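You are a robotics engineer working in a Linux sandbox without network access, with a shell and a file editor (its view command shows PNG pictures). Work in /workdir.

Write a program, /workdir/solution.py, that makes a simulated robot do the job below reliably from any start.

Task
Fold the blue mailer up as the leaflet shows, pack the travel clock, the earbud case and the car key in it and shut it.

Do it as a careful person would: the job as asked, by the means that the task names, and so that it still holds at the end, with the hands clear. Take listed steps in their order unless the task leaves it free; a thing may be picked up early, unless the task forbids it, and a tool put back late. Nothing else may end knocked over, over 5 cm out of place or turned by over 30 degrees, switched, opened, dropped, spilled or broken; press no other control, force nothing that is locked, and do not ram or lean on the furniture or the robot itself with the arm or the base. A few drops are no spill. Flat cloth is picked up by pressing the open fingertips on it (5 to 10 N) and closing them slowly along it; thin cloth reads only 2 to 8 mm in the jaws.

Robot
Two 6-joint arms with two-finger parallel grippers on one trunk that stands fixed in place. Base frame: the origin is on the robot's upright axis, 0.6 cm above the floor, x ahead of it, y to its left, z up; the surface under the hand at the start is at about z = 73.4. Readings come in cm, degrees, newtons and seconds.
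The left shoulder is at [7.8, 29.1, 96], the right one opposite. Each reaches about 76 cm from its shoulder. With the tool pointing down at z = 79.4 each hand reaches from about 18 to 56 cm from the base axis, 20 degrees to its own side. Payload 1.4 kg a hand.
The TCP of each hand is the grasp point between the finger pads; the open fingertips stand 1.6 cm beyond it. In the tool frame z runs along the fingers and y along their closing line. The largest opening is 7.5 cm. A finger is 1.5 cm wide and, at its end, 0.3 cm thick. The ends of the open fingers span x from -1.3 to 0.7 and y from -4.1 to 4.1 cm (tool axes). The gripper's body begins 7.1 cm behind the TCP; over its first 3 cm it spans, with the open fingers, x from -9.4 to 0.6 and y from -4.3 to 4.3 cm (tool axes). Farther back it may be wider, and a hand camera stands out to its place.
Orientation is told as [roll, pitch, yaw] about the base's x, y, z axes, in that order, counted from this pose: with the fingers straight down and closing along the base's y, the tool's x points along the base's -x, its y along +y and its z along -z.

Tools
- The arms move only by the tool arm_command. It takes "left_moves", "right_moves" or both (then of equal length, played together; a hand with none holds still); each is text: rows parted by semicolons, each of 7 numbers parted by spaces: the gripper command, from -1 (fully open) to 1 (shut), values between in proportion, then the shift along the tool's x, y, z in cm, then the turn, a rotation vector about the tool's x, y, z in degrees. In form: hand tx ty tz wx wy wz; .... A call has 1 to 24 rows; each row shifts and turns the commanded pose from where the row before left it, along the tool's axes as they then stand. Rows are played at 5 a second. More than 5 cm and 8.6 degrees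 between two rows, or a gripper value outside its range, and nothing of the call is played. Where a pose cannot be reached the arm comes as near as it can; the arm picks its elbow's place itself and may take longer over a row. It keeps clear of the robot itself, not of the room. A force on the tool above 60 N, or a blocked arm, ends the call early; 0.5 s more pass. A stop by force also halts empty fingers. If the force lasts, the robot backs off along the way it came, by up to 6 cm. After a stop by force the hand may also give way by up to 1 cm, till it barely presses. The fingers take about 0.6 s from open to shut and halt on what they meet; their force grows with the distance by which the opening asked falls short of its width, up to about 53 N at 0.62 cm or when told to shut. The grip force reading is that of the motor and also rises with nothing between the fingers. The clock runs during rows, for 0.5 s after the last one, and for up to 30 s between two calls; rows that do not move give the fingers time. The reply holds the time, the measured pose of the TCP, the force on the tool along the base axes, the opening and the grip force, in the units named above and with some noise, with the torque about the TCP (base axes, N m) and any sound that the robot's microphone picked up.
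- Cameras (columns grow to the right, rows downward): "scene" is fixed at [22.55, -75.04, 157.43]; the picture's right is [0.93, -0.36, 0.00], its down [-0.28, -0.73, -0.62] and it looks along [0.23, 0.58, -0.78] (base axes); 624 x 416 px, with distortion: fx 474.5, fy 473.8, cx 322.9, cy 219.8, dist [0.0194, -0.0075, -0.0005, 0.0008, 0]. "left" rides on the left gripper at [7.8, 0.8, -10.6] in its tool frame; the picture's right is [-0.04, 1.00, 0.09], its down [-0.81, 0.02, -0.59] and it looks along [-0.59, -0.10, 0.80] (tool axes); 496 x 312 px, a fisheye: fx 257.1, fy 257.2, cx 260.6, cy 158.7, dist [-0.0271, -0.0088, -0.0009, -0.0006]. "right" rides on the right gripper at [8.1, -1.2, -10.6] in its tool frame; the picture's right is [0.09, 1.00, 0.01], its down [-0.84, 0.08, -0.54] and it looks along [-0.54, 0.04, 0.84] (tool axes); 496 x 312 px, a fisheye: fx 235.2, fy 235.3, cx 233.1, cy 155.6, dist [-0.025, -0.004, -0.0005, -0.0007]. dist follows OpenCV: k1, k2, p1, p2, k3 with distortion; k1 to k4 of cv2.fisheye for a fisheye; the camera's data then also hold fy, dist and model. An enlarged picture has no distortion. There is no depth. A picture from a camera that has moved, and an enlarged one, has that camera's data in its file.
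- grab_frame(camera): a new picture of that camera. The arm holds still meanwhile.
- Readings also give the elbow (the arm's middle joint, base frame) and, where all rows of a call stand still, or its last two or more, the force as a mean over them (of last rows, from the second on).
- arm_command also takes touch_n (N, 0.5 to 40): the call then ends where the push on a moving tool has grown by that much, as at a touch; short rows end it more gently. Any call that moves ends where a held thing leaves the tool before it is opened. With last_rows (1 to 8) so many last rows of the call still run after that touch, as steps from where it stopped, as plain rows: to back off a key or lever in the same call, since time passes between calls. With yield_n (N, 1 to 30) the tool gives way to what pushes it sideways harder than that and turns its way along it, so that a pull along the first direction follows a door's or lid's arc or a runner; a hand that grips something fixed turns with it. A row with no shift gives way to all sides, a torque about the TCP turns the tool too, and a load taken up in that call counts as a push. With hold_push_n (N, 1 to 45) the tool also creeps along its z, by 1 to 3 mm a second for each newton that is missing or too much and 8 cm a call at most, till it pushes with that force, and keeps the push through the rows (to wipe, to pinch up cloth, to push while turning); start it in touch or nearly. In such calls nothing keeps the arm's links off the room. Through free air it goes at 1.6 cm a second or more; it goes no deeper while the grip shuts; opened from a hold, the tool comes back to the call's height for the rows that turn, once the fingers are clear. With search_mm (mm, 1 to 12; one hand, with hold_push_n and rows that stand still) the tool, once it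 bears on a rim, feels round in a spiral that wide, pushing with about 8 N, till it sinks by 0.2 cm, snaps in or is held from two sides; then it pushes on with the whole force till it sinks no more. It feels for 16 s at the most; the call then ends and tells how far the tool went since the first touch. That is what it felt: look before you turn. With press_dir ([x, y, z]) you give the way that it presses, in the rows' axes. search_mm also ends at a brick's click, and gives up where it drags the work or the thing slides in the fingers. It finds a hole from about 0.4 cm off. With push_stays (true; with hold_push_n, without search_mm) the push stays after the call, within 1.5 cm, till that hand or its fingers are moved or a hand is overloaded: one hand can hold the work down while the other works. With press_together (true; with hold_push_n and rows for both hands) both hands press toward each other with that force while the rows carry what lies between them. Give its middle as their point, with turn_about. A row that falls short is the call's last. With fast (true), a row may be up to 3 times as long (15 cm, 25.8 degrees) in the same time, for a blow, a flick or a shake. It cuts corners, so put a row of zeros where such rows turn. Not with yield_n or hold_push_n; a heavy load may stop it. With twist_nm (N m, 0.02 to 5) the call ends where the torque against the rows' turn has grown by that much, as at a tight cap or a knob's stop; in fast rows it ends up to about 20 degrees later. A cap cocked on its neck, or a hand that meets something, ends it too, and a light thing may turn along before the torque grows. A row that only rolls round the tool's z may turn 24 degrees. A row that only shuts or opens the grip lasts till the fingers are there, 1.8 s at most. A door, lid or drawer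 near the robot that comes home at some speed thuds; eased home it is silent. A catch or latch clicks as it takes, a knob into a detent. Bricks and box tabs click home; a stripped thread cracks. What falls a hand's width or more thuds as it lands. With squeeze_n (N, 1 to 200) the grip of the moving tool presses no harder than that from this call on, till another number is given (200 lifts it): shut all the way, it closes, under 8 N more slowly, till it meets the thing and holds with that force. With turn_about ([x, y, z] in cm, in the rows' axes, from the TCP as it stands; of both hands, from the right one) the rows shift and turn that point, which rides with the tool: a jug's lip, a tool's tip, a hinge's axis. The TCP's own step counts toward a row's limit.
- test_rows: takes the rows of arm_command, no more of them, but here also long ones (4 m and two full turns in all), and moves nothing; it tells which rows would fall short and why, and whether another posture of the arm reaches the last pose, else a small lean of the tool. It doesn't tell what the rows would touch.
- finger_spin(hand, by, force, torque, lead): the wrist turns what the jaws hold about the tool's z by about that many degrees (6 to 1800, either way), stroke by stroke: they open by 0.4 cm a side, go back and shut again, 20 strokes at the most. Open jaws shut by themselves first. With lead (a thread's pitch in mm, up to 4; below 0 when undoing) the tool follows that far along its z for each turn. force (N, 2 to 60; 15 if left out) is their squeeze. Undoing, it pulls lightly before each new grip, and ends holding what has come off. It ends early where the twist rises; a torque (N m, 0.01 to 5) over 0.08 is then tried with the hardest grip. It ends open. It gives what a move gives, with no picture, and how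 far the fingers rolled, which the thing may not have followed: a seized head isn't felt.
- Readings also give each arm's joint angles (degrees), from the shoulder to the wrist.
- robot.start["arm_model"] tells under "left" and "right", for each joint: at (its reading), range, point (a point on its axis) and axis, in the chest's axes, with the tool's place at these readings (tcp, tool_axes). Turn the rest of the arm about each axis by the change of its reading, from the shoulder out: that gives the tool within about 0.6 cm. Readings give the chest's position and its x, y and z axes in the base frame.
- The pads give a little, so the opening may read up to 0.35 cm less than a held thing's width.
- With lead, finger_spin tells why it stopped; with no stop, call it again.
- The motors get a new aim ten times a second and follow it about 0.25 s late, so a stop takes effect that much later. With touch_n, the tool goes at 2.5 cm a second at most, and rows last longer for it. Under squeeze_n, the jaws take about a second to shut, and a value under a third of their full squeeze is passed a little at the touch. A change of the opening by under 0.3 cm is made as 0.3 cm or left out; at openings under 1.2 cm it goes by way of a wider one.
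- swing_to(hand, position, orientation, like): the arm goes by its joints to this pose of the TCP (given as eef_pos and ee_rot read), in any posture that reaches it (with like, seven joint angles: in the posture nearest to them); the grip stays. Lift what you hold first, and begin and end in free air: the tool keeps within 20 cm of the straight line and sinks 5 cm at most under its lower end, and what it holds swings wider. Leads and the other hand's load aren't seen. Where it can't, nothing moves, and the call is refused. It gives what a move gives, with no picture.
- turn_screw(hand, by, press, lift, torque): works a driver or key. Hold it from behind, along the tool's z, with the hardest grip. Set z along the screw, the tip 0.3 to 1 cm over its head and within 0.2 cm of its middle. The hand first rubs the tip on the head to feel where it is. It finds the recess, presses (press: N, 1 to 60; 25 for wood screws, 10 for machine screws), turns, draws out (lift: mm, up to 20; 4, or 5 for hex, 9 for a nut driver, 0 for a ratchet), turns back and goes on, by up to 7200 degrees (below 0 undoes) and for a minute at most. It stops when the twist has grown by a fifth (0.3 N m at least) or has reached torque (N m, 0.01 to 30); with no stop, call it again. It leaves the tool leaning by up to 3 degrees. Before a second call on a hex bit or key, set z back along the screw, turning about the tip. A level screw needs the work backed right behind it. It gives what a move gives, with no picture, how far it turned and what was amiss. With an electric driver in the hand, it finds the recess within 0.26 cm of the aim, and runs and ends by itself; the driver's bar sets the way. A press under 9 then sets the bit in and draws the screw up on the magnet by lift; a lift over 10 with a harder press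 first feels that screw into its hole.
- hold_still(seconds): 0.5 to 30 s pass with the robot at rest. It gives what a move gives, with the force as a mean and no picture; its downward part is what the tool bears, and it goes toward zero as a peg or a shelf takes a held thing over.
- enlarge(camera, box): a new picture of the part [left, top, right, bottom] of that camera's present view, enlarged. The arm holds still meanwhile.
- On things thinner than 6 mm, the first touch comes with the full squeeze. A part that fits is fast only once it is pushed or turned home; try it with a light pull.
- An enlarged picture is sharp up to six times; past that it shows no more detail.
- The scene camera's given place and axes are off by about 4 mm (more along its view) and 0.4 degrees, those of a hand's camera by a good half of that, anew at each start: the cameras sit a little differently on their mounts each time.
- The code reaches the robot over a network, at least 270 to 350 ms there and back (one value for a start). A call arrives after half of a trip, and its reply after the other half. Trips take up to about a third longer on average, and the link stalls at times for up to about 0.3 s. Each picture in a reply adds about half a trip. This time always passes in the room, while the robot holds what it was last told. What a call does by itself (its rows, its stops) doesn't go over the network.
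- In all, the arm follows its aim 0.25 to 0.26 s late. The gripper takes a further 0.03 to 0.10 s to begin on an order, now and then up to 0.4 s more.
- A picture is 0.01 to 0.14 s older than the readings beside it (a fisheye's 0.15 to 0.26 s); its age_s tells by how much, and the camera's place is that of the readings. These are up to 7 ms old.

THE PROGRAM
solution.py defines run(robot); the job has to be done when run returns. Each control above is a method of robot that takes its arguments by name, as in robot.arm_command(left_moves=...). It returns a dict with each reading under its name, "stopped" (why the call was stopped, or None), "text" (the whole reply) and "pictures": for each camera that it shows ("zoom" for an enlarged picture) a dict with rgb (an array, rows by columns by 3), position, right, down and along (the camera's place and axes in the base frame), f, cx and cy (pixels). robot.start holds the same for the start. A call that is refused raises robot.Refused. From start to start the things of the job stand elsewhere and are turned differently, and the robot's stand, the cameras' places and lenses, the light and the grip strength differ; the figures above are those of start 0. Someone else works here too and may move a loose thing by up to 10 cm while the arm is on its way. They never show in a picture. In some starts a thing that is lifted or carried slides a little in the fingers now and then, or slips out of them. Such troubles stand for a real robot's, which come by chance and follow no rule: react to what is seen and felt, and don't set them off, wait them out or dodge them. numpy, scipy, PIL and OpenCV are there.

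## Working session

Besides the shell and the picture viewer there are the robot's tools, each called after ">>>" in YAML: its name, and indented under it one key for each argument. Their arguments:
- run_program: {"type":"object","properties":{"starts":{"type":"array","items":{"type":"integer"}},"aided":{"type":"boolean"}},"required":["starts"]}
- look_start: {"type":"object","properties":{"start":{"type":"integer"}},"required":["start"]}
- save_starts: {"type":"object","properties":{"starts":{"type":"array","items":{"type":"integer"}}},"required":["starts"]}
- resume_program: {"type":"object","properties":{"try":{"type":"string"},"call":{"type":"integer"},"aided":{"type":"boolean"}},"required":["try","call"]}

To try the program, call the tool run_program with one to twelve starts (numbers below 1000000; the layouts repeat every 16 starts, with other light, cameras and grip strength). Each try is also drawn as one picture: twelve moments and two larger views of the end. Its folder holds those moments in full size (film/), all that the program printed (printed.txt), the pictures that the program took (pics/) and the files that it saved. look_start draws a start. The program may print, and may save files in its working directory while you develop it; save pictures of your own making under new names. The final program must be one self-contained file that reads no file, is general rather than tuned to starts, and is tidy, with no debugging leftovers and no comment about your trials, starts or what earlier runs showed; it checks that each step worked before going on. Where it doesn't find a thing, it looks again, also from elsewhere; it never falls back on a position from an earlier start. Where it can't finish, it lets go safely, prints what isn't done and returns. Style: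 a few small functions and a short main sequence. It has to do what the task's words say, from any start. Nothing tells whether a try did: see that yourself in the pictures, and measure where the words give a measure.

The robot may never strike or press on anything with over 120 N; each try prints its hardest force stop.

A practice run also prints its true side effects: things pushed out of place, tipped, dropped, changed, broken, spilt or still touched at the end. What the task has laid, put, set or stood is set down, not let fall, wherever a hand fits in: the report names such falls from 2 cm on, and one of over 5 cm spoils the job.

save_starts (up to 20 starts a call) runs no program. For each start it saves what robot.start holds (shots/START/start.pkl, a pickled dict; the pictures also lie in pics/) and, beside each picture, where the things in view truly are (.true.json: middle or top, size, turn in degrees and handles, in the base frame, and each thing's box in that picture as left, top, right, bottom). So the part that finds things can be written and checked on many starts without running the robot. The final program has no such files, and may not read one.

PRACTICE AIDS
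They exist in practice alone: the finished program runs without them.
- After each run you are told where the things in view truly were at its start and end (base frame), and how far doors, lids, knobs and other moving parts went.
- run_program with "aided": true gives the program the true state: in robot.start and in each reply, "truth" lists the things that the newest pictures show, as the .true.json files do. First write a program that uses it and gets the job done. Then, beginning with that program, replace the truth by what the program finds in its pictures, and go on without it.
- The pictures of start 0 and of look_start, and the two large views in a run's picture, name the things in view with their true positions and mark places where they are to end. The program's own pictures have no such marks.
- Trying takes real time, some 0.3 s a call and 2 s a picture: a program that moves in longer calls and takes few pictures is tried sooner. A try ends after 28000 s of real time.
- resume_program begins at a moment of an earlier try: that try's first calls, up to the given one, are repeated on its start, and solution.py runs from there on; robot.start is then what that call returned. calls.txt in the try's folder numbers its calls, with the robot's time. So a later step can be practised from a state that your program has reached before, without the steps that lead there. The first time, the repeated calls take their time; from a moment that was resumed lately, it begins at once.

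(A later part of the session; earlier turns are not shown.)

>>> run_program:
  starts: [76,78,79,83,84,85,86,87,88,89,90,91]

```text
start 76: the program ran to its end; ended at 1474 s after 775 calls; force stops 0; side effects: none; picture: runs/114_start76/film.png
truly, at the start (base frame, cm): blue mailer middle [32.7, -16.3, 73.8], turned -70.0 degrees; travel clock middle [51.1, 13.7, 74.6], turned 74.0 degrees; blue mailer inside top [33.1, -16.1, 74.0], turned -70.0 degrees; earbud case middle [36.9, 17.1, 74.7], turned 121.0 degrees; car key middle [32.8, -40.7, 74.5], turned 161.0 degrees; blue mailer left inner wall middle [25.8, 2.4, 73.8], turned to 0.0 degrees (shut 90.0, open 0.0); blue mailer left wall top middle [27.0, -0.8, 73.8], turned to 0.0 degrees (shut 90.0, open 0.0); blue mailer left outer wall middle [28.2, -4.1, 73.8], turned to -0.0 degrees (shut 90.0, open 0.0); blue mailer left back ear middle [36.9, -1.8, 73.8], turned to 0.0 degrees (shut 90.0, open 0.0); blue mailer left front ear middle [20.2, -8.0, 73.8], turned to -0.0 degrees (shut 90.0, open 0.0); blue mailer right outer wall middle [37.3, -28.4, 73.8], turned to -0.0 degrees (shut 90.0, open 0.0); blue mailer front wall middle [24.3, -19.4, 73.8], turned to 0.0 degrees (shut 90.0, open 0.0); blue mailer right front ear middle [28.6, -30.7, 73.8], turned to -0.0 degrees (shut 90.0, open 0.0); blue mailer right wall top middle [38.5, -31.7, 73.8], turned to 0.0 degrees (shut 90.0, open 0.0); blue mailer back wall middle [41.2, -13.1, 73.8], turned to -0.0 degrees (shut 90.0, open 0.0); blue mailer right back ear middle [45.3, -24.5, 73.8], turned to 0.0 degrees (shut 90.0, open 0.0)
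truly, at the end (base frame, cm): blue mailer middle [40.8, -0.2, 73.8], turned -86.0 degrees; blue mailer left wall top middle [40.2, 9.3, 80.2], turned to 82.2 degrees (shut 90.0, open 0.0); blue mailer right wall top middle [41.4, -9.7, 80.2], turned to 82.7 degrees (shut 90.0, open 0.0); blue mailer left front ear middle [36.9, 9.1, 76.9], turned to 89.5 degrees (shut 90.0, open 0.0); blue mailer left outer wall middle [40.2, 9.6, 77.0], turned to 89.6 degrees (shut 90.0, open 0.0); blue mailer left inner wall middle [40.2, 8.9, 77.1], turned to 97.1 degrees (shut 90.0, open 0.0); blue mailer right outer wall middle [41.4, -10.0, 77.0], turned to 89.6 degrees (shut 90.0, open 0.0); blue mailer right lid wing middle [41.4, -8.8, 77.6], turned to 92.4 degrees (shut 90.0, open 0.0); blue mailer right inner wall middle [41.4, -9.3, 77.1], turned to 96.6 degrees (shut 90.0, open 0.0); blue mailer lid middle [40.8, -0.2, 79.9], turned to 91.2 degrees (shut 90.0, open 0.0); blue mailer front wall middle [34.9, -0.6, 77.0], turned to 89.2 degrees (shut 90.0, open 0.0); blue mailer tuck flap middle [35.2, -0.5, 76.9], turned to 88.4 degrees (shut 90.0, open 0.0); blue mailer back wall middle [46.6, 0.2, 77.0], turned to 91.1 degrees (shut 90.0, open 0.0)
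truly, parts that move: blue mailer left inner wall turns from 90 (shut) to 0 (open) degrees: 0 at the start, 0 to 103.7 on the way, 97.1 at the end; blue mailer left wall top turns from 90 (shut) to 0 (open) degrees: 0 at the start, -2.2 to 95.2 on the way, 82.2 at the end; blue mailer left outer wall turns from 90 (shut) to 0 (open) degrees: -0 at the start, -0.1 to 90.3 on the way, 89.6 at the end; blue mailer left back ear turns from 90 (shut) to 0 (open) degrees: 0 at the start, -78.9 to 161.8 on the way, 89.5 at the end; blue mailer left front ear turns from 90 (shut) to 0 (open) degrees: -0 at the start, -0 to 164.5 on the way, 89.5 at the end; blue mailer right outer wall turns from 90 (shut) to 0 (open) degrees: -0 at the start, -0.1 to 90.4 on the way, 89.6 at the end; blue mailer front wall turns from 90 (shut) to 0 (open) degrees: 0 at the start, 0 to 91.2 on the way, 89.2 at the end; blue mailer right front ear turns from 90 (shut) to 0 (open) degrees: -0 at the start, -0 to 164.3 on the way, 89.5 at the end
To move the car key out of the way: the car key is not in the jaws
To move the car key out of the way: the car key has moved
The mailer is folded, packed and shut.

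start 78: the program ran to its end; ended at 1424 s after 750 calls; force stops 0; side effects: none; picture: runs/114_start78/film.png
truly, at the start (base frame, cm): blue mailer middle [45.1, -18.6, 73.7], turned 5.0 degrees; travel clock middle [40.4, 19.6, 74.4], turned 134.0 degrees; blue mailer inside top [45.0, -18.2, 73.8], turned 5.0 degrees; earbud case middle [31.4, 6.6, 74.5], turned 115.0 degrees; car key middle [58.4, -41.1, 74.4], turned -160.0 degrees; blue mailer left lid wing middle [32.6, -1.5, 73.7], turned to 0.0 degrees (shut 90.0, open 0.0); blue mailer left back ear middle [32.2, -10.7, 73.7], turned to 0.0 degrees (shut 90.0, open 0.0); blue mailer lid middle [43.6, -0.7, 73.7], turned to -0.0 degrees (shut 90.0, open 0.0); blue mailer tuck flap middle [42.9, 7.8, 73.7], turned to -0.0 degrees (shut 90.0, open 0.0); blue mailer left outer wall middle [32.1, -19.6, 73.7], turned to -0.0 degrees (shut 90.0, open 0.0); blue mailer left front ear middle [33.7, -28.4, 73.7], turned to -0.0 degrees (shut 90.0, open 0.0); blue mailer left wall top middle [28.6, -19.9, 73.7], turned to -0.0 degrees (shut 90.0, open 0.0); blue mailer back wall middle [44.3, -9.5, 73.7], turned to -0.0 degrees (shut 90.0, open 0.0); blue mailer left inner wall middle [25.2, -20.2, 73.7], turned to -0.0 degrees (shut 90.0, open 0.0); blue mailer front wall middle [45.8, -27.6, 73.7], turned to 0.0 degrees (shut 90.0, open 0.0); blue mailer right lid wing middle [54.6, 0.3, 73.7], turned to 0.0 degrees (shut 90.0, open 0.0)
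truly, at the end (base frame, cm): blue mailer middle [40.6, 0.9, 73.7], turned -88.0 degrees; blue mailer left wall top middle [40.3, 10.4, 80.0], turned to 82.7 degrees (shut 90.0, open 0.0); blue mailer right wall top middle [41.0, -8.6, 80.1], turned to 79.9 degrees (shut 90.0, open 0.0); blue mailer left outer wall middle [40.3, 10.7, 76.9], turned to 89.6 degrees (shut 90.0, open 0.0); blue mailer left inner wall middle [40.3, 10.0, 77.0], turned to 96.6 degrees (shut 90.0, open 0.0); blue mailer right outer wall middle [41.0, -9.0, 76.9], turned to 89.6 degrees (shut 90.0, open 0.0); blue mailer right lid wing middle [41.0, -7.7, 77.4], turned to 92.0 degrees (shut 90.0, open 0.0); blue mailer right inner wall middle [41.0, -8.3, 77.0], turned to 99.3 degrees (shut 90.0, open 0.0); blue mailer lid middle [40.7, 0.9, 79.8], turned to 91.1 degrees (shut 90.0, open 0.0); blue mailer front wall middle [34.7, 0.7, 76.8], turned to 89.2 degrees (shut 90.0, open 0.0); blue mailer tuck flap middle [35.0, 0.7, 76.7], turned to 88.5 degrees (shut 90.0, open 0.0); blue mailer back wall middle [46.5, 1.1, 76.9], turned to 91.2 degrees (shut 90.0, open 0.0)
truly, parts that move: blue mailer left lid wing turns from 90 (shut) to 0 (open) degrees: 0 at the start, 0 to 172 on the way, 92.2 at the end; blue mailer left back ear turns from 90 (shut) to 0 (open) degrees: 0 at the start, -78.9 to 161.1 on the way, 89.5 at the end; blue mailer lid turns from 90 (shut) to 0 (open) degrees: -0 at the start, -34.8 to 91.1 on the way, 91.1 at the end; blue mailer tuck flap turns from 90 (shut) to 0 (open) degrees: -0 at the start, -38 to 109 on the way, 88.5 at the end; blue mailer left outer wall turns from 90 (shut) to 0 (open) degrees: -0 at the start, -0 to 90.4 on the way, 89.6 at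 the end; blue mailer left front ear turns from 90 (shut) to 0 (open) degrees: -0 at the start, -0 to 163.2 on the way, 89.5 at the end; blue mailer left wall top turns from 90 (shut) to 0 (open) degrees: -0 at the start, -1.1 to 97 on the way, 82.7 at the end; blue mailer back wall turns from 90 (shut) to 0 (open) degrees: -0 at the start, -0 to 161.9 on the way, 91.2 at the end
To pack the earbud case: the earbud case has moved
The mailer is folded, packed and shut.

start 79: the program ran to its end; ended at 1723 s after 904 calls; force stops 0; side effects: none; picture: runs/114_start79/film.png
truly, at the start (base frame, cm): blue mailer middle [30.6, 3.0, 73.8], turned -88.0 degrees; travel clock middle [55.2, -21.8, 74.6], turned -13.0 degrees; blue mailer inside top [31.0, 3.0, 74.0], turned -88.0 degrees; earbud case middle [46.9, 23.8, 74.7], turned -118.0 degrees; car key middle [37.6, 34.8, 74.5], turned 159.0 degrees; blue mailer right front ear middle [22.0, -9.4, 73.8], turned to -0.0 degrees (shut 90.0, open 0.0); blue mailer front wall middle [21.6, 2.7, 73.8], turned to 0.0 degrees (shut 90.0, open 0.0); blue mailer right outer wall middle [31.0, -10.0, 73.8], turned to -0.0 degrees (shut 90.0, open 0.0); blue mailer left outer wall middle [30.2, 16.0, 73.8], turned to -0.0 degrees (shut 90.0, open 0.0); blue mailer left wall top middle [30.1, 19.4, 73.8], turned to 0.0 degrees (shut 90.0, open 0.0); blue mailer right wall top middle [31.1, -13.5, 73.8], turned to 0.0 degrees (shut 90.0, open 0.0); blue mailer left inner wall middle [30.0, 22.9, 73.8], turned to 0.0 degrees (shut 90.0, open 0.0); blue mailer left front ear middle [21.3, 14.8, 73.8], turned to -0.0 degrees (shut 90.0, open 0.0); blue mailer right back ear middle [39.9, -8.9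, 73.8], turned to 0.0 degrees (shut 90.0, open 0.0); blue mailer left back ear middle [39.1, 15.4, 73.8], turned to 0.0 degrees (shut 90.0, open 0.0); blue mailer right inner wall middle [31.2, -16.9, 73.8], turned to 0.0 degrees (shut 90.0, open 0.0)
truly, at the end (base frame, cm): blue mailer right wall top middle [33.6, -10.1, 80.2], turned to 81.1 degrees (shut 90.0, open 0.0); blue mailer left wall top middle [30.7, 8.7, 80.2], turned to 80.8 degrees (shut 90.0, open 0.0); blue mailer right outer wall middle [33.7, -10.4, 77.0], turned to 89.6 degrees (shut 90.0, open 0.0); blue mailer right inner wall middle [33.6, -9.7, 77.1], turned to 98.2 degrees (shut 90.0, open 0.0); blue mailer left outer wall middle [30.6, 9.0, 77.0], turned to 89.6 degrees (shut 90.0, open 0.0); blue mailer left lid wing middle [30.9, 7.9, 77.6], turned to 91.7 degrees (shut 90.0, open 0.0); blue mailer left inner wall middle [30.7, 8.3, 77.1], turned to 98.5 degrees (shut 90.0, open 0.0); blue mailer lid middle [32.2, -0.7, 79.9], turned to 91.1 degrees (shut 90.0, open 0.0); blue mailer front wall middle [26.3, -1.6, 76.9], turned to 89.2 degrees (shut 90.0, open 0.0); blue mailer tuck flap middle [26.6, -1.6, 76.9], turned to 88.5 degrees (shut 90.0, open 0.0)
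truly, parts that move: blue mailer right front ear turns from 90 (shut) to 0 (open) degrees: -0 at the start, -0 to 166.1 on the way, 89.5 at the end; blue mailer front wall turns from 90 (shut) to 0 (open) degrees: 0 at the start, 0 to 90.5 on the way, 89.2 at the end; blue mailer right outer wall turns from 90 (shut) to 0 (open) degrees: -0 at the start, -0 to 90.4 on the way, 89.6 at the end; blue mailer left outer wall turns from 90 (shut) to 0 (open) degrees: -0 at the start, -0 to 90.4 on the way, 89.6 at the end; blue mailer left wall top turns from 90 (shut) to 0 (open) degrees: 0 at the start, -1.9 to 90.7 on the way, 80.8 at the end; blue mailer right wall top turns from 90 (shut) to 0 (open) degrees: 0 at the start, -1.8 to 89.9 on the way, 81.1 at the end; blue mailer left inner wall turns from 90 (shut) to 0 (open) degrees: 0 at the start, 0 to 109.5 on the way, 98.5 at the end; blue mailer left front ear turns from 90 (shut) to 0 (open) degrees: -0 at the start, -0 to 166.2 on the way, 89.5 at the end
To pack the travel clock: the travel clock is not in the jaws
To pack the travel clock: the travel clock has moved
The mailer is folded, packed and shut.

start 83: the program ran to its end; ended at 1435 s after 773 calls; force stops 0; side effects: none; picture: runs/114_start83/film.png
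truly, at the start (base frame, cm): blue mailer middle [35.9, 3.2, 74.3], turned -28.0 degrees; travel clock middle [57.9, 32.2, 75.0], turned 135.0 degrees; blue mailer inside top [36.1, 3.6, 74.5], turned -28.0 degrees; earbud case middle [42.0, -22.6, 75.2], turned 22.0 degrees; car key middle [37.5, 34.1, 75.0], turned -110.0 degrees; blue mailer front wall middle [31.7, -4.7, 74.3], turned to 0.0 degrees (shut 90.0, open 0.0); blue mailer right front ear middle [42.4, -10.4, 74.3], turned to -0.0 degrees (shut 90.0, open 0.0); blue mailer left lid wing middle [34.8, 24.3, 74.3], turned to 0.0 degrees (shut 90.0, open 0.0); blue mailer left front ear middle [21.0, 1.1, 74.3], turned to -0.0 degrees (shut 90.0, open 0.0); blue mailer right outer wall middle [47.4, -3.0, 74.3], turned to -0.0 degrees (shut 90.0, open 0.0); blue mailer left back ear middle [29.5, 16.8, 74.3], turned to 0.0 degrees (shut 90.0, open 0.0); blue mailer lid middle [44.5, 19.0, 74.3], turned to -0.0 degrees (shut 90.0, open 0.0); blue mailer tuck flap middle [48.5, 26.5, 74.3], turned to -0.0 degrees (shut 90.0, open 0.0); blue mailer right wall top middle [50.5, -4.6, 74.3], turned to 0.0 degrees (shut 90.0, open 0.0); blue mailer left outer wall middle [24.5, 9.4, 74.3], turned to -0.0 degrees (shut 90.0, open 0.0); blue mailer back wall middle [40.2, 11.2, 74.3], turned to -0.0 degrees (shut 90.0, open 0.0)
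truly, at the end (base frame, cm): blue mailer middle [39.8, -0.1, 74.3], turned -89.0 degrees; blue mailer right wall top middle [40.1, -9.6, 80.7], turned to 80.4 degrees (shut 90.0, open 0.0); blue mailer left wall top middle [39.6, 9.4, 80.7], turned to 81.7 degrees (shut 90.0, open 0.0); blue mailer left outer wall middle [39.6, 9.8, 77.5], turned to 89.6 degrees (shut 90.0, open 0.0); blue mailer right outer wall middle [40.1, -9.9, 77.5], turned to 89.6 degrees (shut 90.0, open 0.0); blue mailer right lid wing middle [40.1, -8.7, 78.1], turned to 92.0 degrees (shut 90.0, open 0.0); blue mailer right inner wall middle [40.1, -9.2, 77.6], turned to 98.9 degrees (shut 90.0, open 0.0); blue mailer left inner wall middle [39.6, 9.1, 77.6], turned to 97.6 degrees (shut 90.0, open 0.0); blue mailer lid middle [39.9, -0.1, 80.4], turned to 91.4 degrees (shut 90.0, open 0.0); blue mailer front wall middle [33.9, -0.2, 77.5], turned to 89.2 degrees (shut 90.0, open 0.0); blue mailer tuck flap middle [34.2, -0.2, 77.4], turned to 88.2 degrees (shut 90.0, open 0.0); blue mailer back wall middle [45.7, 0.1, 77.5], turned to 90.9 degrees (shut 90.0, open 0.0)
truly, parts that move: blue mailer front wall turns from 90 (shut) to 0 (open) degrees: 0 at the start, 0 to 91.2 on the way, 89.2 at the end; blue mailer right front ear turns from 90 (shut) to 0 (open) degrees: -0 at the start, -0 to 165.2 on the way, 89.5 at the end; blue mailer left lid wing turns from 90 (shut) to 0 (open) degrees: 0 at the start, 0 to 172 on the way, 92.1 at the end; blue mailer left front ear turns from 90 (shut) to 0 (open) degrees: -0 at the start, -0 to 165.1 on the way, 89.5 at the end; blue mailer right outer wall turns from 90 (shut) to 0 (open) degrees: -0 at the start, -0 to 90.4 on the way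, 89.6 at the end; blue mailer left back ear turns from 90 (shut) to 0 (open) degrees: 0 at the start, -78.9 to 161.7 on the way, 89.5 at the end; blue mailer lid turns from 90 (shut) to 0 (open) degrees: -0 at the start, -33.9 to 91.4 on the way, 91.4 at the end; blue mailer tuck flap turns from 90 (shut) to 0 (open) degrees: -0 at the start, -41 to 116.5 on the way, 88.2 at the end
To pack the travel clock: the travel clock is not in the jaws
The mailer is folded, packed and shut.

start 84: the program ran to its end; ended at 1571 s after 839 calls; force stops 0; side effects: none; picture: runs/114_start84/film.png
truly, at the start (base frame, cm): blue mailer middle [35.0, -4.7, 74.8], turned -98.0 degrees; travel clock middle [38.6, -32.9, 75.5], turned 42.0 degrees; blue mailer inside top [35.4, -4.7, 74.9], turned -98.0 degrees; earbud case middle [41.7, 24.9, 75.7], turned -108.0 degrees; car key middle [32.5, 30.9, 75.5], turned 95.0 degrees; blue mailer front wall middle [26.0, -3.5, 74.8], turned to 0.0 degrees (shut 90.0, open 0.0); blue mailer right outer wall middle [33.2, -17.6, 74.8], turned to -0.0 degrees (shut 90.0, open 0.0); blue mailer right front ear middle [24.5, -15.5, 74.8], turned to -0.0 degrees (shut 90.0, open 0.0); blue mailer back wall middle [44.0, -5.9, 74.8], turned to -0.0 degrees (shut 90.0, open 0.0); blue mailer right wall top middle [32.8, -21.0, 74.8], turned to 0.0 degrees (shut 90.0, open 0.0); blue mailer right back ear middle [42.2, -17.9, 74.8], turned to 0.0 degrees (shut 90.0, open 0.0); blue mailer right inner wall middle [32.3, -24.4, 74.8], turned to 0.0 degrees (shut 90.0, open 0.0); blue mailer left outer wall middle [36.7, 8.2, 74.8], turned to -0.0 degrees (shut 90.0, open 0.0); blue mailer left front ear middle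 [27.8, 8.5, 74.8], turned to -0.0 degrees (shut 90.0, open 0.0); blue mailer left back ear middle [45.5, 6.1, 74.8], turned to 0.0 degrees (shut 90.0, open 0.0); blue mailer left inner wall middle [37.7, 15.1, 74.8], turned to 0.0 degrees (shut 90.0, open 0.0)
truly, at the end (base frame, cm): blue mailer middle [40.8, -0.8, 74.8], turned -93.0 degrees; blue mailer right wall top middle [40.3, -10.3, 81.1], turned to 81.1 degrees (shut 90.0, open 0.0); blue mailer left wall top middle [41.3, 8.7, 81.1], turned to 81.1 degrees (shut 90.0, open 0.0); blue mailer right outer wall middle [40.3, -10.6, 77.9], turned to 89.6 degrees (shut 90.0, open 0.0); blue mailer right lid wing middle [40.4, -9.4, 78.5], turned to 91.6 degrees (shut 90.0, open 0.0); blue mailer right inner wall middle [40.3, -9.9, 78.1], turned to 98.1 degrees (shut 90.0, open 0.0); blue mailer left outer wall middle [41.3, 9.0, 77.9], turned to 89.6 degrees (shut 90.0, open 0.0); blue mailer left lid wing middle [41.3, 7.8, 78.5], turned to 92.9 degrees (shut 90.0, open 0.0); blue mailer left inner wall middle [41.2, 8.3, 78.1], turned to 98.2 degrees (shut 90.0, open 0.0); blue mailer lid middle [40.8, -0.8, 80.8], turned to 91.1 degrees (shut 90.0, open 0.0); blue mailer front wall middle [34.8, -0.5, 77.9], turned to 89.2 degrees (shut 90.0, open 0.0); blue mailer tuck flap middle [35.1, -0.5, 77.8], turned to 88.5 degrees (shut 90.0, open 0.0); blue mailer back wall middle [46.6, -1.1, 77.9], turned to 91.2 degrees (shut 90.0, open 0.0)
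truly, parts that move: blue mailer front wall turns from 90 (shut) to 0 (open) degrees: 0 at the start, 0 to 91.2 on the way, 89.2 at the end; blue mailer right outer wall turns from 90 (shut) to 0 (open) degrees: -0 at the start, -0 to 90.4 on the way, 89.6 at the end; blue mailer right front ear turns from 90 (shut) to 0 (open) degrees: -0 at the start, -0 to 164.7 on the way, 89.5 at the end; blue mailer back wall turns from 90 (shut) to 0 (open) degrees: -0 at the start, -0 to 161.4 on the way, 91.2 at the end; blue mailer right wall top turns from 90 (shut) to 0 (open) degrees: 0 at the start, -0.7 to 92 on the way, 81.1 at the end; blue mailer right back ear turns from 90 (shut) to 0 (open) degrees: 0 at the start, -78.6 to 159.9 on the way, 89.5 at the end; blue mailer right inner wall turns from 90 (shut) to 0 (open) degrees: 0 at the start, 0 to 110.3 on the way, 98.1 at the end; blue mailer left outer wall turns from 90 (shut) to 0 (open) degrees: -0 at the start, -0 to 90.4 on the way, 89.6 at the end
The mailer is folded, packed and shut.

start 85: the program ran to its end; ended at 1679 s after 900 calls; force stops 0; side effects: none; picture: runs/114_start85/film.png
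truly, at the start (base frame, cm): blue mailer middle [40.4, 3.4, 74.9], turned 67.0 degrees; travel clock middle [33.0, 50.4, 75.6], turned -67.0 degrees; blue mailer inside top [40.1, 3.5, 75.0], turned 67.0 degrees; earbud case middle [56.9, -20.5, 75.8], turned -88.0 degrees; car key middle [33.3, 37.8, 75.6], turned 10.0 degrees; blue mailer right lid wing middle [28.1, 20.5, 74.9], turned to 0.0 degrees (shut 90.0, open 0.0); blue mailer right back ear middle [36.9, 18.0, 74.9], turned to 0.0 degrees (shut 90.0, open 0.0); blue mailer right inner wall middle [48.1, 21.7, 74.9], turned to 0.0 degrees (shut 90.0, open 0.0); blue mailer right wall top middle [46.8, 18.6, 74.9], turned to 0.0 degrees (shut 90.0, open 0.0); blue mailer right outer wall middle [45.4, 15.3, 74.9], turned to -0.0 degrees (shut 90.0, open 0.0); blue mailer lid middle [23.9, 10.3, 74.9], turned to -0.0 degrees (shut 90.0, open 0.0); blue mailer back wall middle [32.1, 6.8, 74.9], turned to -0.0 degrees (shut 90.0, open 0.0); blue mailer left inner wall middle [32.8, -15.0, 74.9], turned to 0.0 degrees (shut 90.0, open 0.0); blue mailer tuck flap middle [16.0, 13.5, 74.9], turned to -0.0 degrees (shut 90.0, open 0.0); blue mailer right front ear middle [53.3, 11.1, 74.9], turned to -0.0 degrees (shut 90.0, open 0.0); blue mailer left wall top middle [34.1, -11.9, 74.9], turned to 0.0 degrees (shut 90.0, open 0.0)
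truly, at the end (base frame, cm): blue mailer left wall top middle [38.3, 9.4, 81.2], turned to 82.2 degrees (shut 90.0, open 0.0); blue mailer right wall top middle [40.7, -9.5, 81.2], turned to 82.7 degrees (shut 90.0, open 0.0); blue mailer left front ear middle [35.0, 8.9, 77.9], turned to 89.5 degrees (shut 90.0, open 0.0); blue mailer left outer wall middle [38.3, 9.7, 78.1], turned to 89.6 degrees (shut 90.0, open 0.0); blue mailer left lid wing middle [38.5, 8.5, 78.6], turned to 92.0 degrees (shut 90.0, open 0.0); blue mailer left inner wall middle [38.4, 9.0, 78.2], turned to 97.1 degrees (shut 90.0, open 0.0); blue mailer right outer wall middle [40.8, -9.8, 78.1], turned to 89.6 degrees (shut 90.0, open 0.0); blue mailer right lid wing middle [40.7, -8.6, 78.6], turned to 92.7 degrees (shut 90.0, open 0.0); blue mailer right inner wall middle [40.7, -9.1, 78.2], turned to 96.6 degrees (shut 90.0, open 0.0); blue mailer lid middle [39.6, -0.1, 81.0], turned to 91.2 degrees (shut 90.0, open 0.0); blue mailer front wall middle [33.6, -0.8, 78.0], turned to 89.2 degrees (shut 90.0, open 0.0); blue mailer back wall middle [45.3, 0.7, 78.1], turned to 91.1 degrees (shut 90.0, open 0.0)
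truly, parts that move: blue mailer right lid wing turns from 90 (shut) to 0 (open) degrees: 0 at the start, 0 to 172 on the way, 92.7 at the end; blue mailer right back ear turns from 90 (shut) to 0 (open) degrees: 0 at the start, -78.9 to 171.9 on the way, 89.5 at the end; blue mailer right inner wall turns from 90 (shut) to 0 (open) degrees: 0 at the start, -0.1 to 100.3 on the way, 96.6 at the end; blue mailer right wall top turns from 90 (shut) to 0 (open) degrees: 0 at the start, -2 to 93.9 on the way, 82.7 at the end; blue mailer right outer wall turns from 90 (shut) to 0 (open) degrees: -0 at the start, -0.1 to 90.4 on the way, 89.6 at the end; blue mailer lid turns from 90 (shut) to 0 (open) degrees: -0 at the start, -34.4 to 91.2 on the way, 91.2 at the end; blue mailer back wall turns from 90 (shut) to 0 (open) degrees: -0 at the start, -0.2 to 161.5 on the way, 91.1 at the end; blue mailer left inner wall turns from 90 (shut) to 0 (open) degrees: 0 at the start, 0 to 98.9 on the way, 97.1 at the end
To pack the car key: the car key is not in the jaws
To pack the car key: the car key has moved
To pack the car key: the car key is not in the jaws
To pack the car key: the car key has moved
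The mailer is folded, packed and shut.

start 86: the program ran to its end; ended at 1442 s after 775 calls; force stops 0; side effects: none; picture: runs/114_start86/film.png
truly, at the start (base frame, cm): blue mailer middle [27.8, -13.5, 74.3], turned -83.0 degrees; travel clock middle [50.8, -32.3, 75.2], turned 165.0 degrees; blue mailer inside top [28.2, -13.4, 74.5], turned -83.0 degrees; earbud case middle [56.5, 26.9, 75.3], turned -12.0 degrees; car key middle [28.6, 15.7, 75.0], turned 151.0 degrees; blue mailer right back ear middle [38.2, -24.4, 74.3], turned to 0.0 degrees (shut 90.0, open 0.0); blue mailer back wall middle [36.8, -12.3, 74.3], turned to -0.0 degrees (shut 90.0, open 0.0); blue mailer right outer wall middle [29.4, -26.4, 74.3], turned to -0.0 degrees (shut 90.0, open 0.0); blue mailer right wall top middle [29.9, -29.8, 74.3], turned to 0.0 degrees (shut 90.0, open 0.0); blue mailer right lid wing middle [47.0, -22.2, 74.3], turned to 0.0 degrees (shut 90.0, open 0.0); blue mailer lid middle [45.6, -11.2, 74.3], turned to -0.0 degrees (shut 90.0, open 0.0); blue mailer right inner wall middle [30.3, -33.2, 74.3], turned to 0.0 degrees (shut 90.0, open 0.0); blue mailer right front ear middle [20.5, -26.6, 74.3], turned to -0.0 degrees (shut 90.0, open 0.0); blue mailer front wall middle [18.8, -14.6, 74.3], turned to 0.0 degrees (shut 90.0, open 0.0); blue mailer left back ear middle [35.1, -0.3, 74.3], turned to 0.0 degrees (shut 90.0, open 0.0); blue mailer left outer wall middle [26.2, -0.6, 74.3], turned to -0.0 degrees (shut 90.0, open 0.0)
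truly, at the end (base frame, cm): blue mailer middle [41.2, 0.1, 74.3], turned -89.0 degrees; blue mailer right wall top middle [41.4, -9.4, 80.7], turned to 82.2 degrees (shut 90.0, open 0.0); blue mailer left wall top middle [41.0, 9.6, 80.7], turned to 82.7 degrees (shut 90.0, open 0.0); blue mailer right front ear middle [38.1, -9.5, 77.4], turned to 89.5 degrees (shut 90.0, open 0.0); blue mailer right outer wall middle [41.4, -9.8, 77.5], turned to 89.6 degrees (shut 90.0, open 0.0); blue mailer right lid wing middle [41.5, -8.5, 78.1], turned to 92.1 degrees (shut 90.0, open 0.0); blue mailer right inner wall middle [41.4, -9.1, 77.6], turned to 97.0 degrees (shut 90.0, open 0.0); blue mailer left outer wall middle [41.0, 9.9, 77.5], turned to 89.6 degrees (shut 90.0, open 0.0); blue mailer left inner wall middle [41.0, 9.2, 77.6], turned to 96.6 degrees (shut 90.0, open 0.0); blue mailer lid middle [41.2, 0.1, 80.4], turned to 91.1 degrees (shut 90.0, open 0.0); blue mailer front wall middle [35.3, -0.1, 77.5], turned to 89.2 degrees (shut 90.0, open 0.0); blue mailer back wall middle [47.0, 0.2, 77.5], turned to 91.2 degrees (shut 90.0, open 0.0)
truly, parts that move: blue mailer right back ear turns from 90 (shut) to 0 (open) degrees: 0 at the start, -78.9 to 172 on the way, 89.5 at the end; blue mailer back wall turns from 90 (shut) to 0 (open) degrees: -0 at the start, -0.2 to 161.6 on the way, 91.2 at the end; blue mailer right outer wall turns from 90 (shut) to 0 (open) degrees: -0 at the start, -0.1 to 90.4 on the way, 89.6 at the end; blue mailer right wall top turns from 90 (shut) to 0 (open) degrees: 0 at the start, -0.6 to 99.4 on the way, 82.2 at the end; blue mailer right lid wing turns from 90 (shut) to 0 (open) degrees: 0 at the start, 0 to 172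 on the way, 92.1 at the end; blue mailer lid turns from 90 (shut) to 0 (open) degrees: -0 at the start, -33.9 to 91.1 on the way, 91.1 at the end; blue mailer right inner wall turns from 90 (shut) to 0 (open) degrees: 0 at the start, 0 to 100.8 on the way, 97 at the end; blue mailer right front ear turns from 90 (shut) to 0 (open) degrees: -0 at the start, -0 to 164.2 on the way, 89.5 at the end
The mailer is folded, packed and shut.

start 87: the program ran to its end; ended at 1691 s after 920 calls; force stops 0; side effects: none; picture: runs/114_start87/film.png
truly, at the start (base frame, cm): blue mailer middle [46.9, -29.8, 74.8], turned -45.0 degrees; travel clock middle [53.5, -2.4, 75.6], turned 61.0 degrees; blue mailer inside top [47.2, -29.6, 75.0], turned -45.0 degrees; earbud case middle [51.2, 7.0, 75.8], turned 103.0 degrees; car key middle [37.8, -56.0, 75.5], turned -99.0 degrees; blue mailer left front ear middle [32.1, -27.6, 74.8], turned to -0.0 degrees (shut 90.0, open 0.0); blue mailer left wall top middle [35.3, -18.2, 74.8], turned to -0.0 degrees (shut 90.0, open 0.0); blue mailer left outer wall middle [37.7, -20.7, 74.8], turned to -0.0 degrees (shut 90.0, open 0.0); blue mailer left inner wall middle [32.8, -15.8, 74.8], turned to 0.0 degrees (shut 90.0, open 0.0); blue mailer front wall middle [40.6, -36.2, 74.8], turned to 0.0 degrees (shut 90.0, open 0.0); blue mailer left back ear middle [44.6, -15.0, 74.8], turned to 0.0 degrees (shut 90.0, open 0.0); blue mailer right front ear middle [49.3, -44.7, 74.8], turned to -0.0 degrees (shut 90.0, open 0.0); blue mailer back wall middle [53.3, -23.4, 74.8], turned to -0.0 degrees (shut 90.0, open 0.0); blue mailer right outer wall middle [56.2, -39.0, 74.8], turned to -0.0 degrees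 (shut 90.0, open 0.0); blue mailer left lid wing middle [51.8, -9.3, 74.8], turned to 0.0 degrees (shut 90.0, open 0.0)
truly, at the end (base frame, cm): blue mailer middle [40.1, -0.3, 74.8], turned -88.0 degrees; blue mailer right wall top middle [40.5, -9.8, 81.2], turned to 76.5 degrees (shut 90.0, open 0.0); blue mailer left wall top middle [39.7, 9.3, 81.2], turned to 86.4 degrees (shut 90.0, open 0.0); blue mailer right outer wall middle [40.5, -10.1, 78.0], turned to 89.7 degrees (shut 90.0, open 0.0); blue mailer right lid wing middle [40.5, -8.9, 78.6], turned to 92.3 degrees (shut 90.0, open 0.0); blue mailer right inner wall middle [40.5, -9.4, 78.2], turned to 102.6 degrees (shut 90.0, open 0.0); blue mailer left outer wall middle [39.7, 9.6, 78.0], turned to 89.6 degrees (shut 90.0, open 0.0); blue mailer left inner wall middle [39.7, 8.9, 78.1], turned to 92.9 degrees (shut 90.0, open 0.0); blue mailer lid middle [40.1, -0.3, 80.9], turned to 91.1 degrees (shut 90.0, open 0.0); blue mailer front wall middle [34.2, -0.5, 78.0], turned to 89.2 degrees (shut 90.0, open 0.0); blue mailer tuck flap middle [34.5, -0.5, 77.9], turned to 88.5 degrees (shut 90.0, open 0.0); blue mailer back wall middle [45.9, 0.0, 78.0], turned to 91.2 degrees (shut 90.0, open 0.0)
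truly, parts that move: blue mailer left front ear turns from 90 (shut) to 0 (open) degrees: -0 at the start, -0 to 164.5 on the way, 89.5 at the end; blue mailer left wall top turns from 90 (shut) to 0 (open) degrees: -0 at the start, -1.6 to 95.4 on the way, 86.4 at the end; blue mailer left outer wall turns from 90 (shut) to 0 (open) degrees: -0 at the start, -1.1 to 90.4 on the way, 89.6 at the end; blue mailer left inner wall turns from 90 (shut) to 0 (open) degrees: 0 at the start, 0 to 110.2 on the way, 92.9 at the end; blue mailer front wall turns from 90 (shut) to 0 (open) degrees: 0 at the start, 0 to 91.2 on the way, 89.2 at the end; blue mailer left back ear turns from 90 (shut) to 0 (open) degrees: 0 at the start, -78.9 to 163.6 on the way, 89.5 at the end; blue mailer right front ear turns from 90 (shut) to 0 (open) degrees: -0 at the start, -0.1 to 163.5 on the way, 89.5 at the end; blue mailer back wall turns from 90 (shut) to 0 (open) degrees: -0 at the start, -0.1 to 161.8 on the way, 91.2 at the end
To move the travel clock out of the way: the travel clock is not in the jaws
To move the travel clock out of the way: the travel clock has moved
To move the travel clock out of the way: the travel clock lay too far out to take
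To move the earbud case out of the way: the earbud case has moved
The mailer is folded, packed and shut.

start 88: the program ran to its end; ended at 1458 s after 762 calls; force stops 0; side effects: none; picture: runs/114_start88/film.png
truly, at the start (base frame, cm): blue mailer middle [40.1, 9.6, 73.5], turned -112.0 degrees; travel clock middle [52.6, 41.3, 74.2], turned -87.0 degrees; blue mailer inside top [40.5, 9.4, 73.7], turned -112.0 degrees; earbud case middle [25.8, 42.6, 74.5], turned -94.0 degrees; car key middle [44.0, -30.2, 74.2], turned -148.0 degrees; blue mailer right front ear middle [27.3, 1.7, 73.5], turned to -0.0 degrees (shut 90.0, open 0.0); blue mailer right outer wall middle [35.2, -2.5, 73.5], turned to -0.0 degrees (shut 90.0, open 0.0); blue mailer right wall top middle [33.9, -5.7, 73.5], turned to 0.0 degrees (shut 90.0, open 0.0); blue mailer right inner wall middle [32.6, -8.9, 73.5], turned to 0.0 degrees (shut 90.0, open 0.0); blue mailer front wall middle [31.8, 13.0, 73.5], turned to 0.0 degrees (shut 90.0, open 0.0); blue mailer left front ear middle [36.5, 24.2, 73.5], turned to -0.0 degrees (shut 90.0, open 0.0); blue mailer right back ear middle [43.8, -5.0, 73.5], turned to 0.0 degrees (shut 90.0, open 0.0); blue mailer left outer wall middle [45.1, 21.6, 73.5], turned to -0.0 degrees (shut 90.0, open 0.0); blue mailer left wall top middle [46.4, 24.8, 73.5], turned to 0.0 degrees (shut 90.0, open 0.0); blue mailer left inner wall middle [47.7, 28.0, 73.5], turned to 0.0 degrees (shut 90.0, open 0.0); blue mailer back wall middle [48.5, 6.1, 73.5], turned to -0.0 degrees (shut 90.0, open 0.0)
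truly, at the end (base frame, cm): blue mailer right wall top middle [40.4, -10.8, 79.9], turned to 79.8 degrees (shut 90.0, open 0.0); blue mailer left wall top middle [41.4, 8.2, 79.9], turned to 80.5 degrees (shut 90.0, open 0.0); blue mailer left front ear middle [38.1, 8.4, 76.6], turned to 89.5 degrees (shut 90.0, open 0.0); blue mailer right outer wall middle [40.4, -11.1, 76.7], turned to 89.6 degrees (shut 90.0, open 0.0); blue mailer right lid wing middle [40.5, -9.9, 77.2], turned to 92.7 degrees (shut 90.0, open 0.0); blue mailer right inner wall middle [40.4, -10.4, 76.8], turned to 99.4 degrees (shut 90.0, open 0.0); blue mailer left outer wall middle [41.4, 8.5, 76.7], turned to 89.6 degrees (shut 90.0, open 0.0); blue mailer left lid wing middle [41.4, 7.2, 77.2], turned to 93.4 degrees (shut 90.0, open 0.0); blue mailer left inner wall middle [41.3, 7.8, 76.8], turned to 98.8 degrees (shut 90.0, open 0.0); blue mailer lid middle [40.9, -1.3, 79.6], turned to 91.2 degrees (shut 90.0, open 0.0); blue mailer front wall middle [34.9, -1.0, 76.6], turned to 89.2 degrees (shut 90.0, open 0.0); blue mailer tuck flap middle [35.2, -1.0, 76.5], turned to 88.4 degrees (shut 90.0, open 0.0); blue mailer back wall middle [46.7, -1.6, 76.7], turned to 91.1 degrees (shut 90.0, open 0.0)
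truly, parts that move: blue mailer right front ear turns from 90 (shut) to 0 (open) degrees: -0 at the start, -0 to 168.4 on the way, 89.5 at the end; blue mailer right outer wall turns from 90 (shut) to 0 (open) degrees: -0 at the start, -0 to 90.4 on the way, 89.6 at the end; blue mailer right wall top turns from 90 (shut) to 0 (open) degrees: 0 at the start, -3.1 to 80.7 on the way, 79.8 at the end; blue mailer right inner wall turns from 90 (shut) to 0 (open) degrees: 0 at the start, 0 to 103.5 on the way, 99.4 at the end; blue mailer front wall turns from 90 (shut) to 0 (open) degrees: 0 at the start, 0 to 91.2 on the way, 89.2 at the end; blue mailer left front ear turns from 90 (shut) to 0 (open) degrees: -0 at the start, -0 to 163.9 on the way, 89.5 at the end; blue mailer right back ear turns from 90 (shut) to 0 (open) degrees: 0 at the start, -78.9 to 163.7 on the way, 89.5 at the end; blue mailer left outer wall turns from 90 (shut) to 0 (open) degrees: -0 at the start, -0 to 90.4 on the way, 89.6 at the end
The mailer is folded, packed and shut.

start 89: the program ran to its end; ended at 1389 s after 749 calls; force stops 0; side effects: none; picture: runs/114_start89/film.png
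truly, at the start (base frame, cm): blue mailer middle [45.7, -8.9, 74.5], turned -32.0 degrees; travel clock middle [33.7, 18.9, 75.3], turned 125.0 degrees; blue mailer inside top [45.9, -8.6, 74.7], turned -32.0 degrees; earbud case middle [45.5, 25.3, 75.5], turned 83.0 degrees; car key middle [28.8, -40.8, 75.2], turned -50.0 degrees; blue mailer left front ear middle [30.7, -10.0, 74.5], turned to -0.0 degrees (shut 90.0, open 0.0); blue mailer front wall middle [40.9, -16.5, 74.5], turned to 0.0 degrees (shut 90.0, open 0.0); blue mailer left outer wall middle [34.7, -2.0, 74.5], turned to -0.0 degrees (shut 90.0, open 0.0); blue mailer left wall top middle [31.8, -0.1, 74.5], turned to 0.0 degrees (shut 90.0, open 0.0); blue mailer left inner wall middle [28.9, 1.7, 74.5], turned to 0.0 degrees (shut 90.0, open 0.0); blue mailer left back ear middle [40.2, 5.1, 74.5], turned to 0.0 degrees (shut 90.0, open 0.0); blue mailer right front ear middle [51.2, -22.9, 74.5], turned to -0.0 degrees (shut 90.0, open 0.0); blue mailer back wall middle [50.6, -1.2, 74.5], turned to -0.0 degrees (shut 90.0, open 0.0); blue mailer right outer wall middle [56.7, -15.8, 74.5], turned to -0.0 degrees (shut 90.0, open 0.0); blue mailer right wall top middle [59.7, -17.7, 74.5], turned to 0.0 degrees (shut 90.0, open 0.0); blue mailer left lid wing middle [46.0, 12.2, 74.5], turned to 0.0 degrees (shut 90.0, open 0.0)
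truly, at the end (base frame, cm): blue mailer middle [40.8, 0.2, 74.5], turned -90.0 degrees; blue mailer left wall top middle [40.8, 9.7, 80.9], turned to 81.2 degrees (shut 90.0, open 0.0); blue mailer right wall top middle [40.9, -9.4, 80.9], turned to 81.9 degrees (shut 90.0, open 0.0); blue mailer left outer wall middle [40.8, 10.0, 77.7], turned to 89.6 degrees (shut 90.0, open 0.0); blue mailer left lid wing middle [40.9, 8.8, 78.3], turned to 92.1 degrees (shut 90.0, open 0.0); blue mailer left inner wall middle [40.8, 9.3, 77.8], turned to 98.1 degrees (shut 90.0, open 0.0); blue mailer right outer wall middle [40.9, -9.7, 77.7], turned to 89.6 degrees (shut 90.0, open 0.0); blue mailer right lid wing middle [40.9, -8.4, 78.3], turned to 93.0 degrees (shut 90.0, open 0.0); blue mailer right inner wall middle [40.9, -9.0, 77.8], turned to 97.4 degrees (shut 90.0, open 0.0); blue mailer lid middle [40.9, 0.2, 80.6], turned to 91.1 degrees (shut 90.0, open 0.0); blue mailer front wall middle [34.9, 0.1, 77.7], turned to 89.2 degrees (shut 90.0, open 0.0); blue mailer tuck flap middle [35.2, 0.1, 77.6], turned to 88.5 degrees (shut 90.0, open 0.0); blue mailer back wall middle [46.7, 0.2, 77.7], turned to 91.2 degrees (shut 90.0, open 0.0)
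truly, parts that move: blue mailer left front ear turns from 90 (shut) to 0 (open) degrees: -0 at the start, -0 to 165.4 on the way, 89.5 at the end; blue mailer front wall turns from 90 (shut) to 0 (open) degrees: 0 at the start, 0 to 91.2 on the way, 89.2 at the end; blue mailer left outer wall turns from 90 (shut) to 0 (open) degrees: -0 at the start, -0 to 90.4 on the way, 89.6 at the end; blue mailer left wall top turns from 90 (shut) to 0 (open) degrees: 0 at the start, -1.4 to 98.9 on the way, 81.2 at the end; blue mailer left inner wall turns from 90 (shut) to 0 (open) degrees: 0 at the start, 0 to 109.5 on the way, 98.1 at the end; blue mailer left back ear turns from 90 (shut) to 0 (open) degrees: 0 at the start, -78.8 to 162.4 on the way, 89.5 at the end; blue mailer right front ear turns from 90 (shut) to 0 (open) degrees: -0 at the start, -0 to 164 on the way, 89.5 at the end; blue mailer back wall turns from 90 (shut) to 0 (open) degrees: -0 at the start, -0.1 to 161.5 on the way, 91.2 at the end
The mailer is folded, packed and shut.

start 90: the program ran to its end; ended at 1424 s after 739 calls; force stops 0; side effects: none; picture: runs/114_start90/film.png
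truly, at the start (base frame, cm): blue mailer middle [33.4, -5.0, 73.8], turned -154.0 degrees; travel clock middle [43.1, 26.6, 74.6], turned -70.0 degrees; blue mailer inside top [33.6, -5.3, 73.9], turned -154.0 degrees; earbud case middle [24.6, -55.1, 74.6], turned -145.0 degrees; car key middle [26.9, 30.9, 74.5], turned -154.0 degrees; blue mailer front wall middle [29.4, 3.1, 73.8], turned to 0.0 degrees (shut 90.0, open 0.0); blue mailer left front ear middle [40.3, 8.4, 73.8], turned to -0.0 degrees (shut 90.0, open 0.0); blue mailer right back ear middle [26.5, -18.4, 73.8], turned to 0.0 degrees (shut 90.0, open 0.0); blue mailer right outer wall middle [21.8, -10.8, 73.8], turned to -0.0 degrees (shut 90.0, open 0.0); blue mailer right lid wing middle [31.5, -26.0, 73.8], turned to 0.0 degrees (shut 90.0, open 0.0); blue mailer back wall middle [37.5, -13.1, 73.8], turned to -0.0 degrees (shut 90.0, open 0.0); blue mailer right wall top middle [18.7, -12.3, 73.8], turned to -0.0 degrees (shut 90.0, open 0.0); blue mailer right inner wall middle [15.6, -13.8, 73.8], turned to 0.0 degrees (shut 90.0, open 0.0); blue mailer lid middle [41.4, -21.1, 73.8], turned to -0.0 degrees (shut 90.0, open 0.0); blue mailer left outer wall middle [45.1, 0.8, 73.8], turned to -0.0 degrees (shut 90.0, open 0.0); blue mailer right front ear middle [18.6, -2.4, 73.8], turned to -0.0 degrees (shut 90.0, open 0.0)
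truly, at the end (base frame, cm): blue mailer middle [40.8, -0.2, 73.8], turned -91.0 degrees; blue mailer left wall top middle [41.0, 9.3, 80.1], turned to 82.2 degrees (shut 90.0, open 0.0); blue mailer right wall top middle [40.7, -9.7, 80.1], turned to 81.5 degrees (shut 90.0, open 0.0); blue mailer left outer wall middle [41.0, 9.7, 77.0], turned to 89.6 degrees (shut 90.0, open 0.0); blue mailer left inner wall middle [41.0, 8.9, 77.1], turned to 97.1 degrees (shut 90.0, open 0.0); blue mailer right outer wall middle [40.7, -10.0, 77.0], turned to 89.6 degrees (shut 90.0, open 0.0); blue mailer right lid wing middle [40.8, -8.8, 77.5], turned to 91.9 degrees (shut 90.0, open 0.0); blue mailer right inner wall middle [40.7, -9.3, 77.1], turned to 97.8 degrees (shut 90.0, open 0.0); blue mailer lid middle [40.9, -0.2, 79.8], turned to 91.1 degrees (shut 90.0, open 0.0); blue mailer front wall middle [34.9, -0.1, 76.9], turned to 89.2 degrees (shut 90.0, open 0.0); blue mailer tuck flap middle [35.2, -0.1, 76.8], turned to 88.5 degrees (shut 90.0, open 0.0); blue mailer back wall middle [46.7, -0.3, 76.9], turned to 91.2 degrees (shut 90.0, open 0.0)
truly, parts that move: blue mailer front wall turns from 90 (shut) to 0 (open) degrees: 0 at the start, 0 to 91.2 on the way, 89.2 at the end; blue mailer left front ear turns from 90 (shut) to 0 (open) degrees: -0 at the start, -0 to 162.6 on the way, 89.5 at the end; blue mailer right back ear turns from 90 (shut) to 0 (open) degrees: 0 at the start, -78.9 to 161.7 on the way, 89.5 at the end; blue mailer right outer wall turns from 90 (shut) to 0 (open) degrees: -0 at the start, -0 to 90.2 on the way, 89.6 at the end; blue mailer right lid wing turns from 90 (shut) to 0 (open) degrees: 0 at the start, 0 to 172 on the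 way, 91.9 at the end; blue mailer back wall turns from 90 (shut) to 0 (open) degrees: -0 at the start, -0.1 to 161.8 on the way, 91.2 at the end; blue mailer right wall top turns from 90 (shut) to 0 (open) degrees: -0 at the start, -1.7 to 89.9 on the way, 81.5 at the end; blue mailer right inner wall turns from 90 (shut) to 0 (open) degrees: 0 at the start, -0.1 to 100.4 on the way, 97.8 at the end
The mailer is folded, packed and shut.

start 91: the program ran to its end; ended at 1586 s after 844 calls; force stops 0; side effects: none; picture: runs/114_start91/film.png
truly, at the start (base frame, cm): blue mailer middle [45.9, -11.2, 73.2], turned 137.0 degrees; travel clock middle [58.8, 10.3, 73.9], turned -103.0 degrees; blue mailer inside top [45.7, -11.5, 73.3], turned 137.0 degrees; earbud case middle [44.0, -40.5, 74.1], turned 80.0 degrees; car key middle [39.7, 19.7, 73.9], turned -140.0 degrees; blue mailer right inner wall middle [31.3, 2.3, 73.2], turned to -0.0 degrees (shut 90.0, open 0.0); blue mailer back wall middle [39.8, -17.9, 73.2], turned to -0.0 degrees (shut 90.0, open 0.0); blue mailer lid middle [33.7, -24.4, 73.2], turned to -0.0 degrees (shut 90.0, open 0.0); blue mailer right wall top middle [33.9, 0.0, 73.2], turned to -0.0 degrees (shut 90.0, open 0.0); blue mailer right back ear middle [31.0, -9.5, 73.2], turned to -0.0 degrees (shut 90.0, open 0.0); blue mailer right lid wing middle [25.6, -16.9, 73.2], turned to -0.0 degrees (shut 90.0, open 0.0); blue mailer right outer wall middle [36.4, -2.4, 73.2], turned to -0.0 degrees (shut 90.0, open 0.0); blue mailer tuck flap middle [27.9, -30.6, 73.2], turned to -0.0 degrees (shut 90.0, open 0.0); blue mailer left lid wing middle [41.8, -31.9, 73.2], turned to 0.0 degrees (shut 90.0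, open 0.0); blue mailer right front ear middle [43.1, 3.5, 73.2], turned to -0.0 degrees (shut 90.0, open 0.0); blue mailer left back ear middle [48.8, -26.0, 73.2], turned to 0.0 degrees (shut 90.0, open 0.0)
truly, at the end (base frame, cm): blue mailer right wall top middle [40.3, -9.4, 79.6], turned to 81.5 degrees (shut 90.0, open 0.0); blue mailer left wall top middle [41.5, 9.6, 79.6], turned to 81.6 degrees (shut 90.0, open 0.0); blue mailer right outer wall middle [40.3, -9.8, 76.4], turned to 89.6 degrees (shut 90.0, open 0.0); blue mailer right lid wing middle [40.4, -8.6, 76.9], turned to 91.9 degrees (shut 90.0, open 0.0); blue mailer right inner wall middle [40.3, -9.1, 76.5], turned to 97.8 degrees (shut 90.0, open 0.0); blue mailer left outer wall middle [41.5, 9.9, 76.4], turned to 89.6 degrees (shut 90.0, open 0.0); blue mailer left inner wall middle [41.4, 9.2, 76.5], turned to 97.7 degrees (shut 90.0, open 0.0); blue mailer lid middle [40.9, 0.1, 79.3], turned to 91.1 degrees (shut 90.0, open 0.0); blue mailer front wall middle [35.0, 0.4, 76.3], turned to 89.2 degrees (shut 90.0, open 0.0); blue mailer back wall middle [46.7, -0.3, 76.4], turned to 91.2 degrees (shut 90.0, open 0.0)
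truly, parts that move: blue mailer right inner wall turns from 90 (shut) to 0 (open) degrees: -0 at the start, -0.1 to 109.5 on the way, 97.8 at the end; blue mailer back wall turns from 90 (shut) to 0 (open) degrees: -0 at the start, -0.1 to 161.8 on the way, 91.2 at the end; blue mailer lid turns from 90 (shut) to 0 (open) degrees: -0 at the start, -34.3 to 91.1 on the way, 91.1 at the end; blue mailer right wall top turns from 90 (shut) to 0 (open) degrees: -0 at the start, -1.5 to 93.4 on the way, 81.5 at the end; blue mailer right back ear turns from 90 (shut) to 0 (open) degrees: -0 at the start, -78.9 to 161 on the way, 89.5 at the end; blue mailer right lid wing turns from 90 (shut) to 0 (open) degrees: -0 at the start, -0 to 172 on the way, 91.9 at the end; blue mailer right outer wall turns from 90 (shut) to 0 (open) degrees: -0 at the start, -1 to 90.4 on the way, 89.6 at the end; blue mailer tuck flap turns from 90 (shut) to 0 (open) degrees: -0 at the start, -40.1 to 119.1 on the way, 88.5 at the end
To move the travel clock out of the way: the travel clock has moved
To move the travel clock out of the way: the travel clock lay too far out to take
To move the travel clock out of the way: the travel clock has moved
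The mailer is folded, packed and shut.
```

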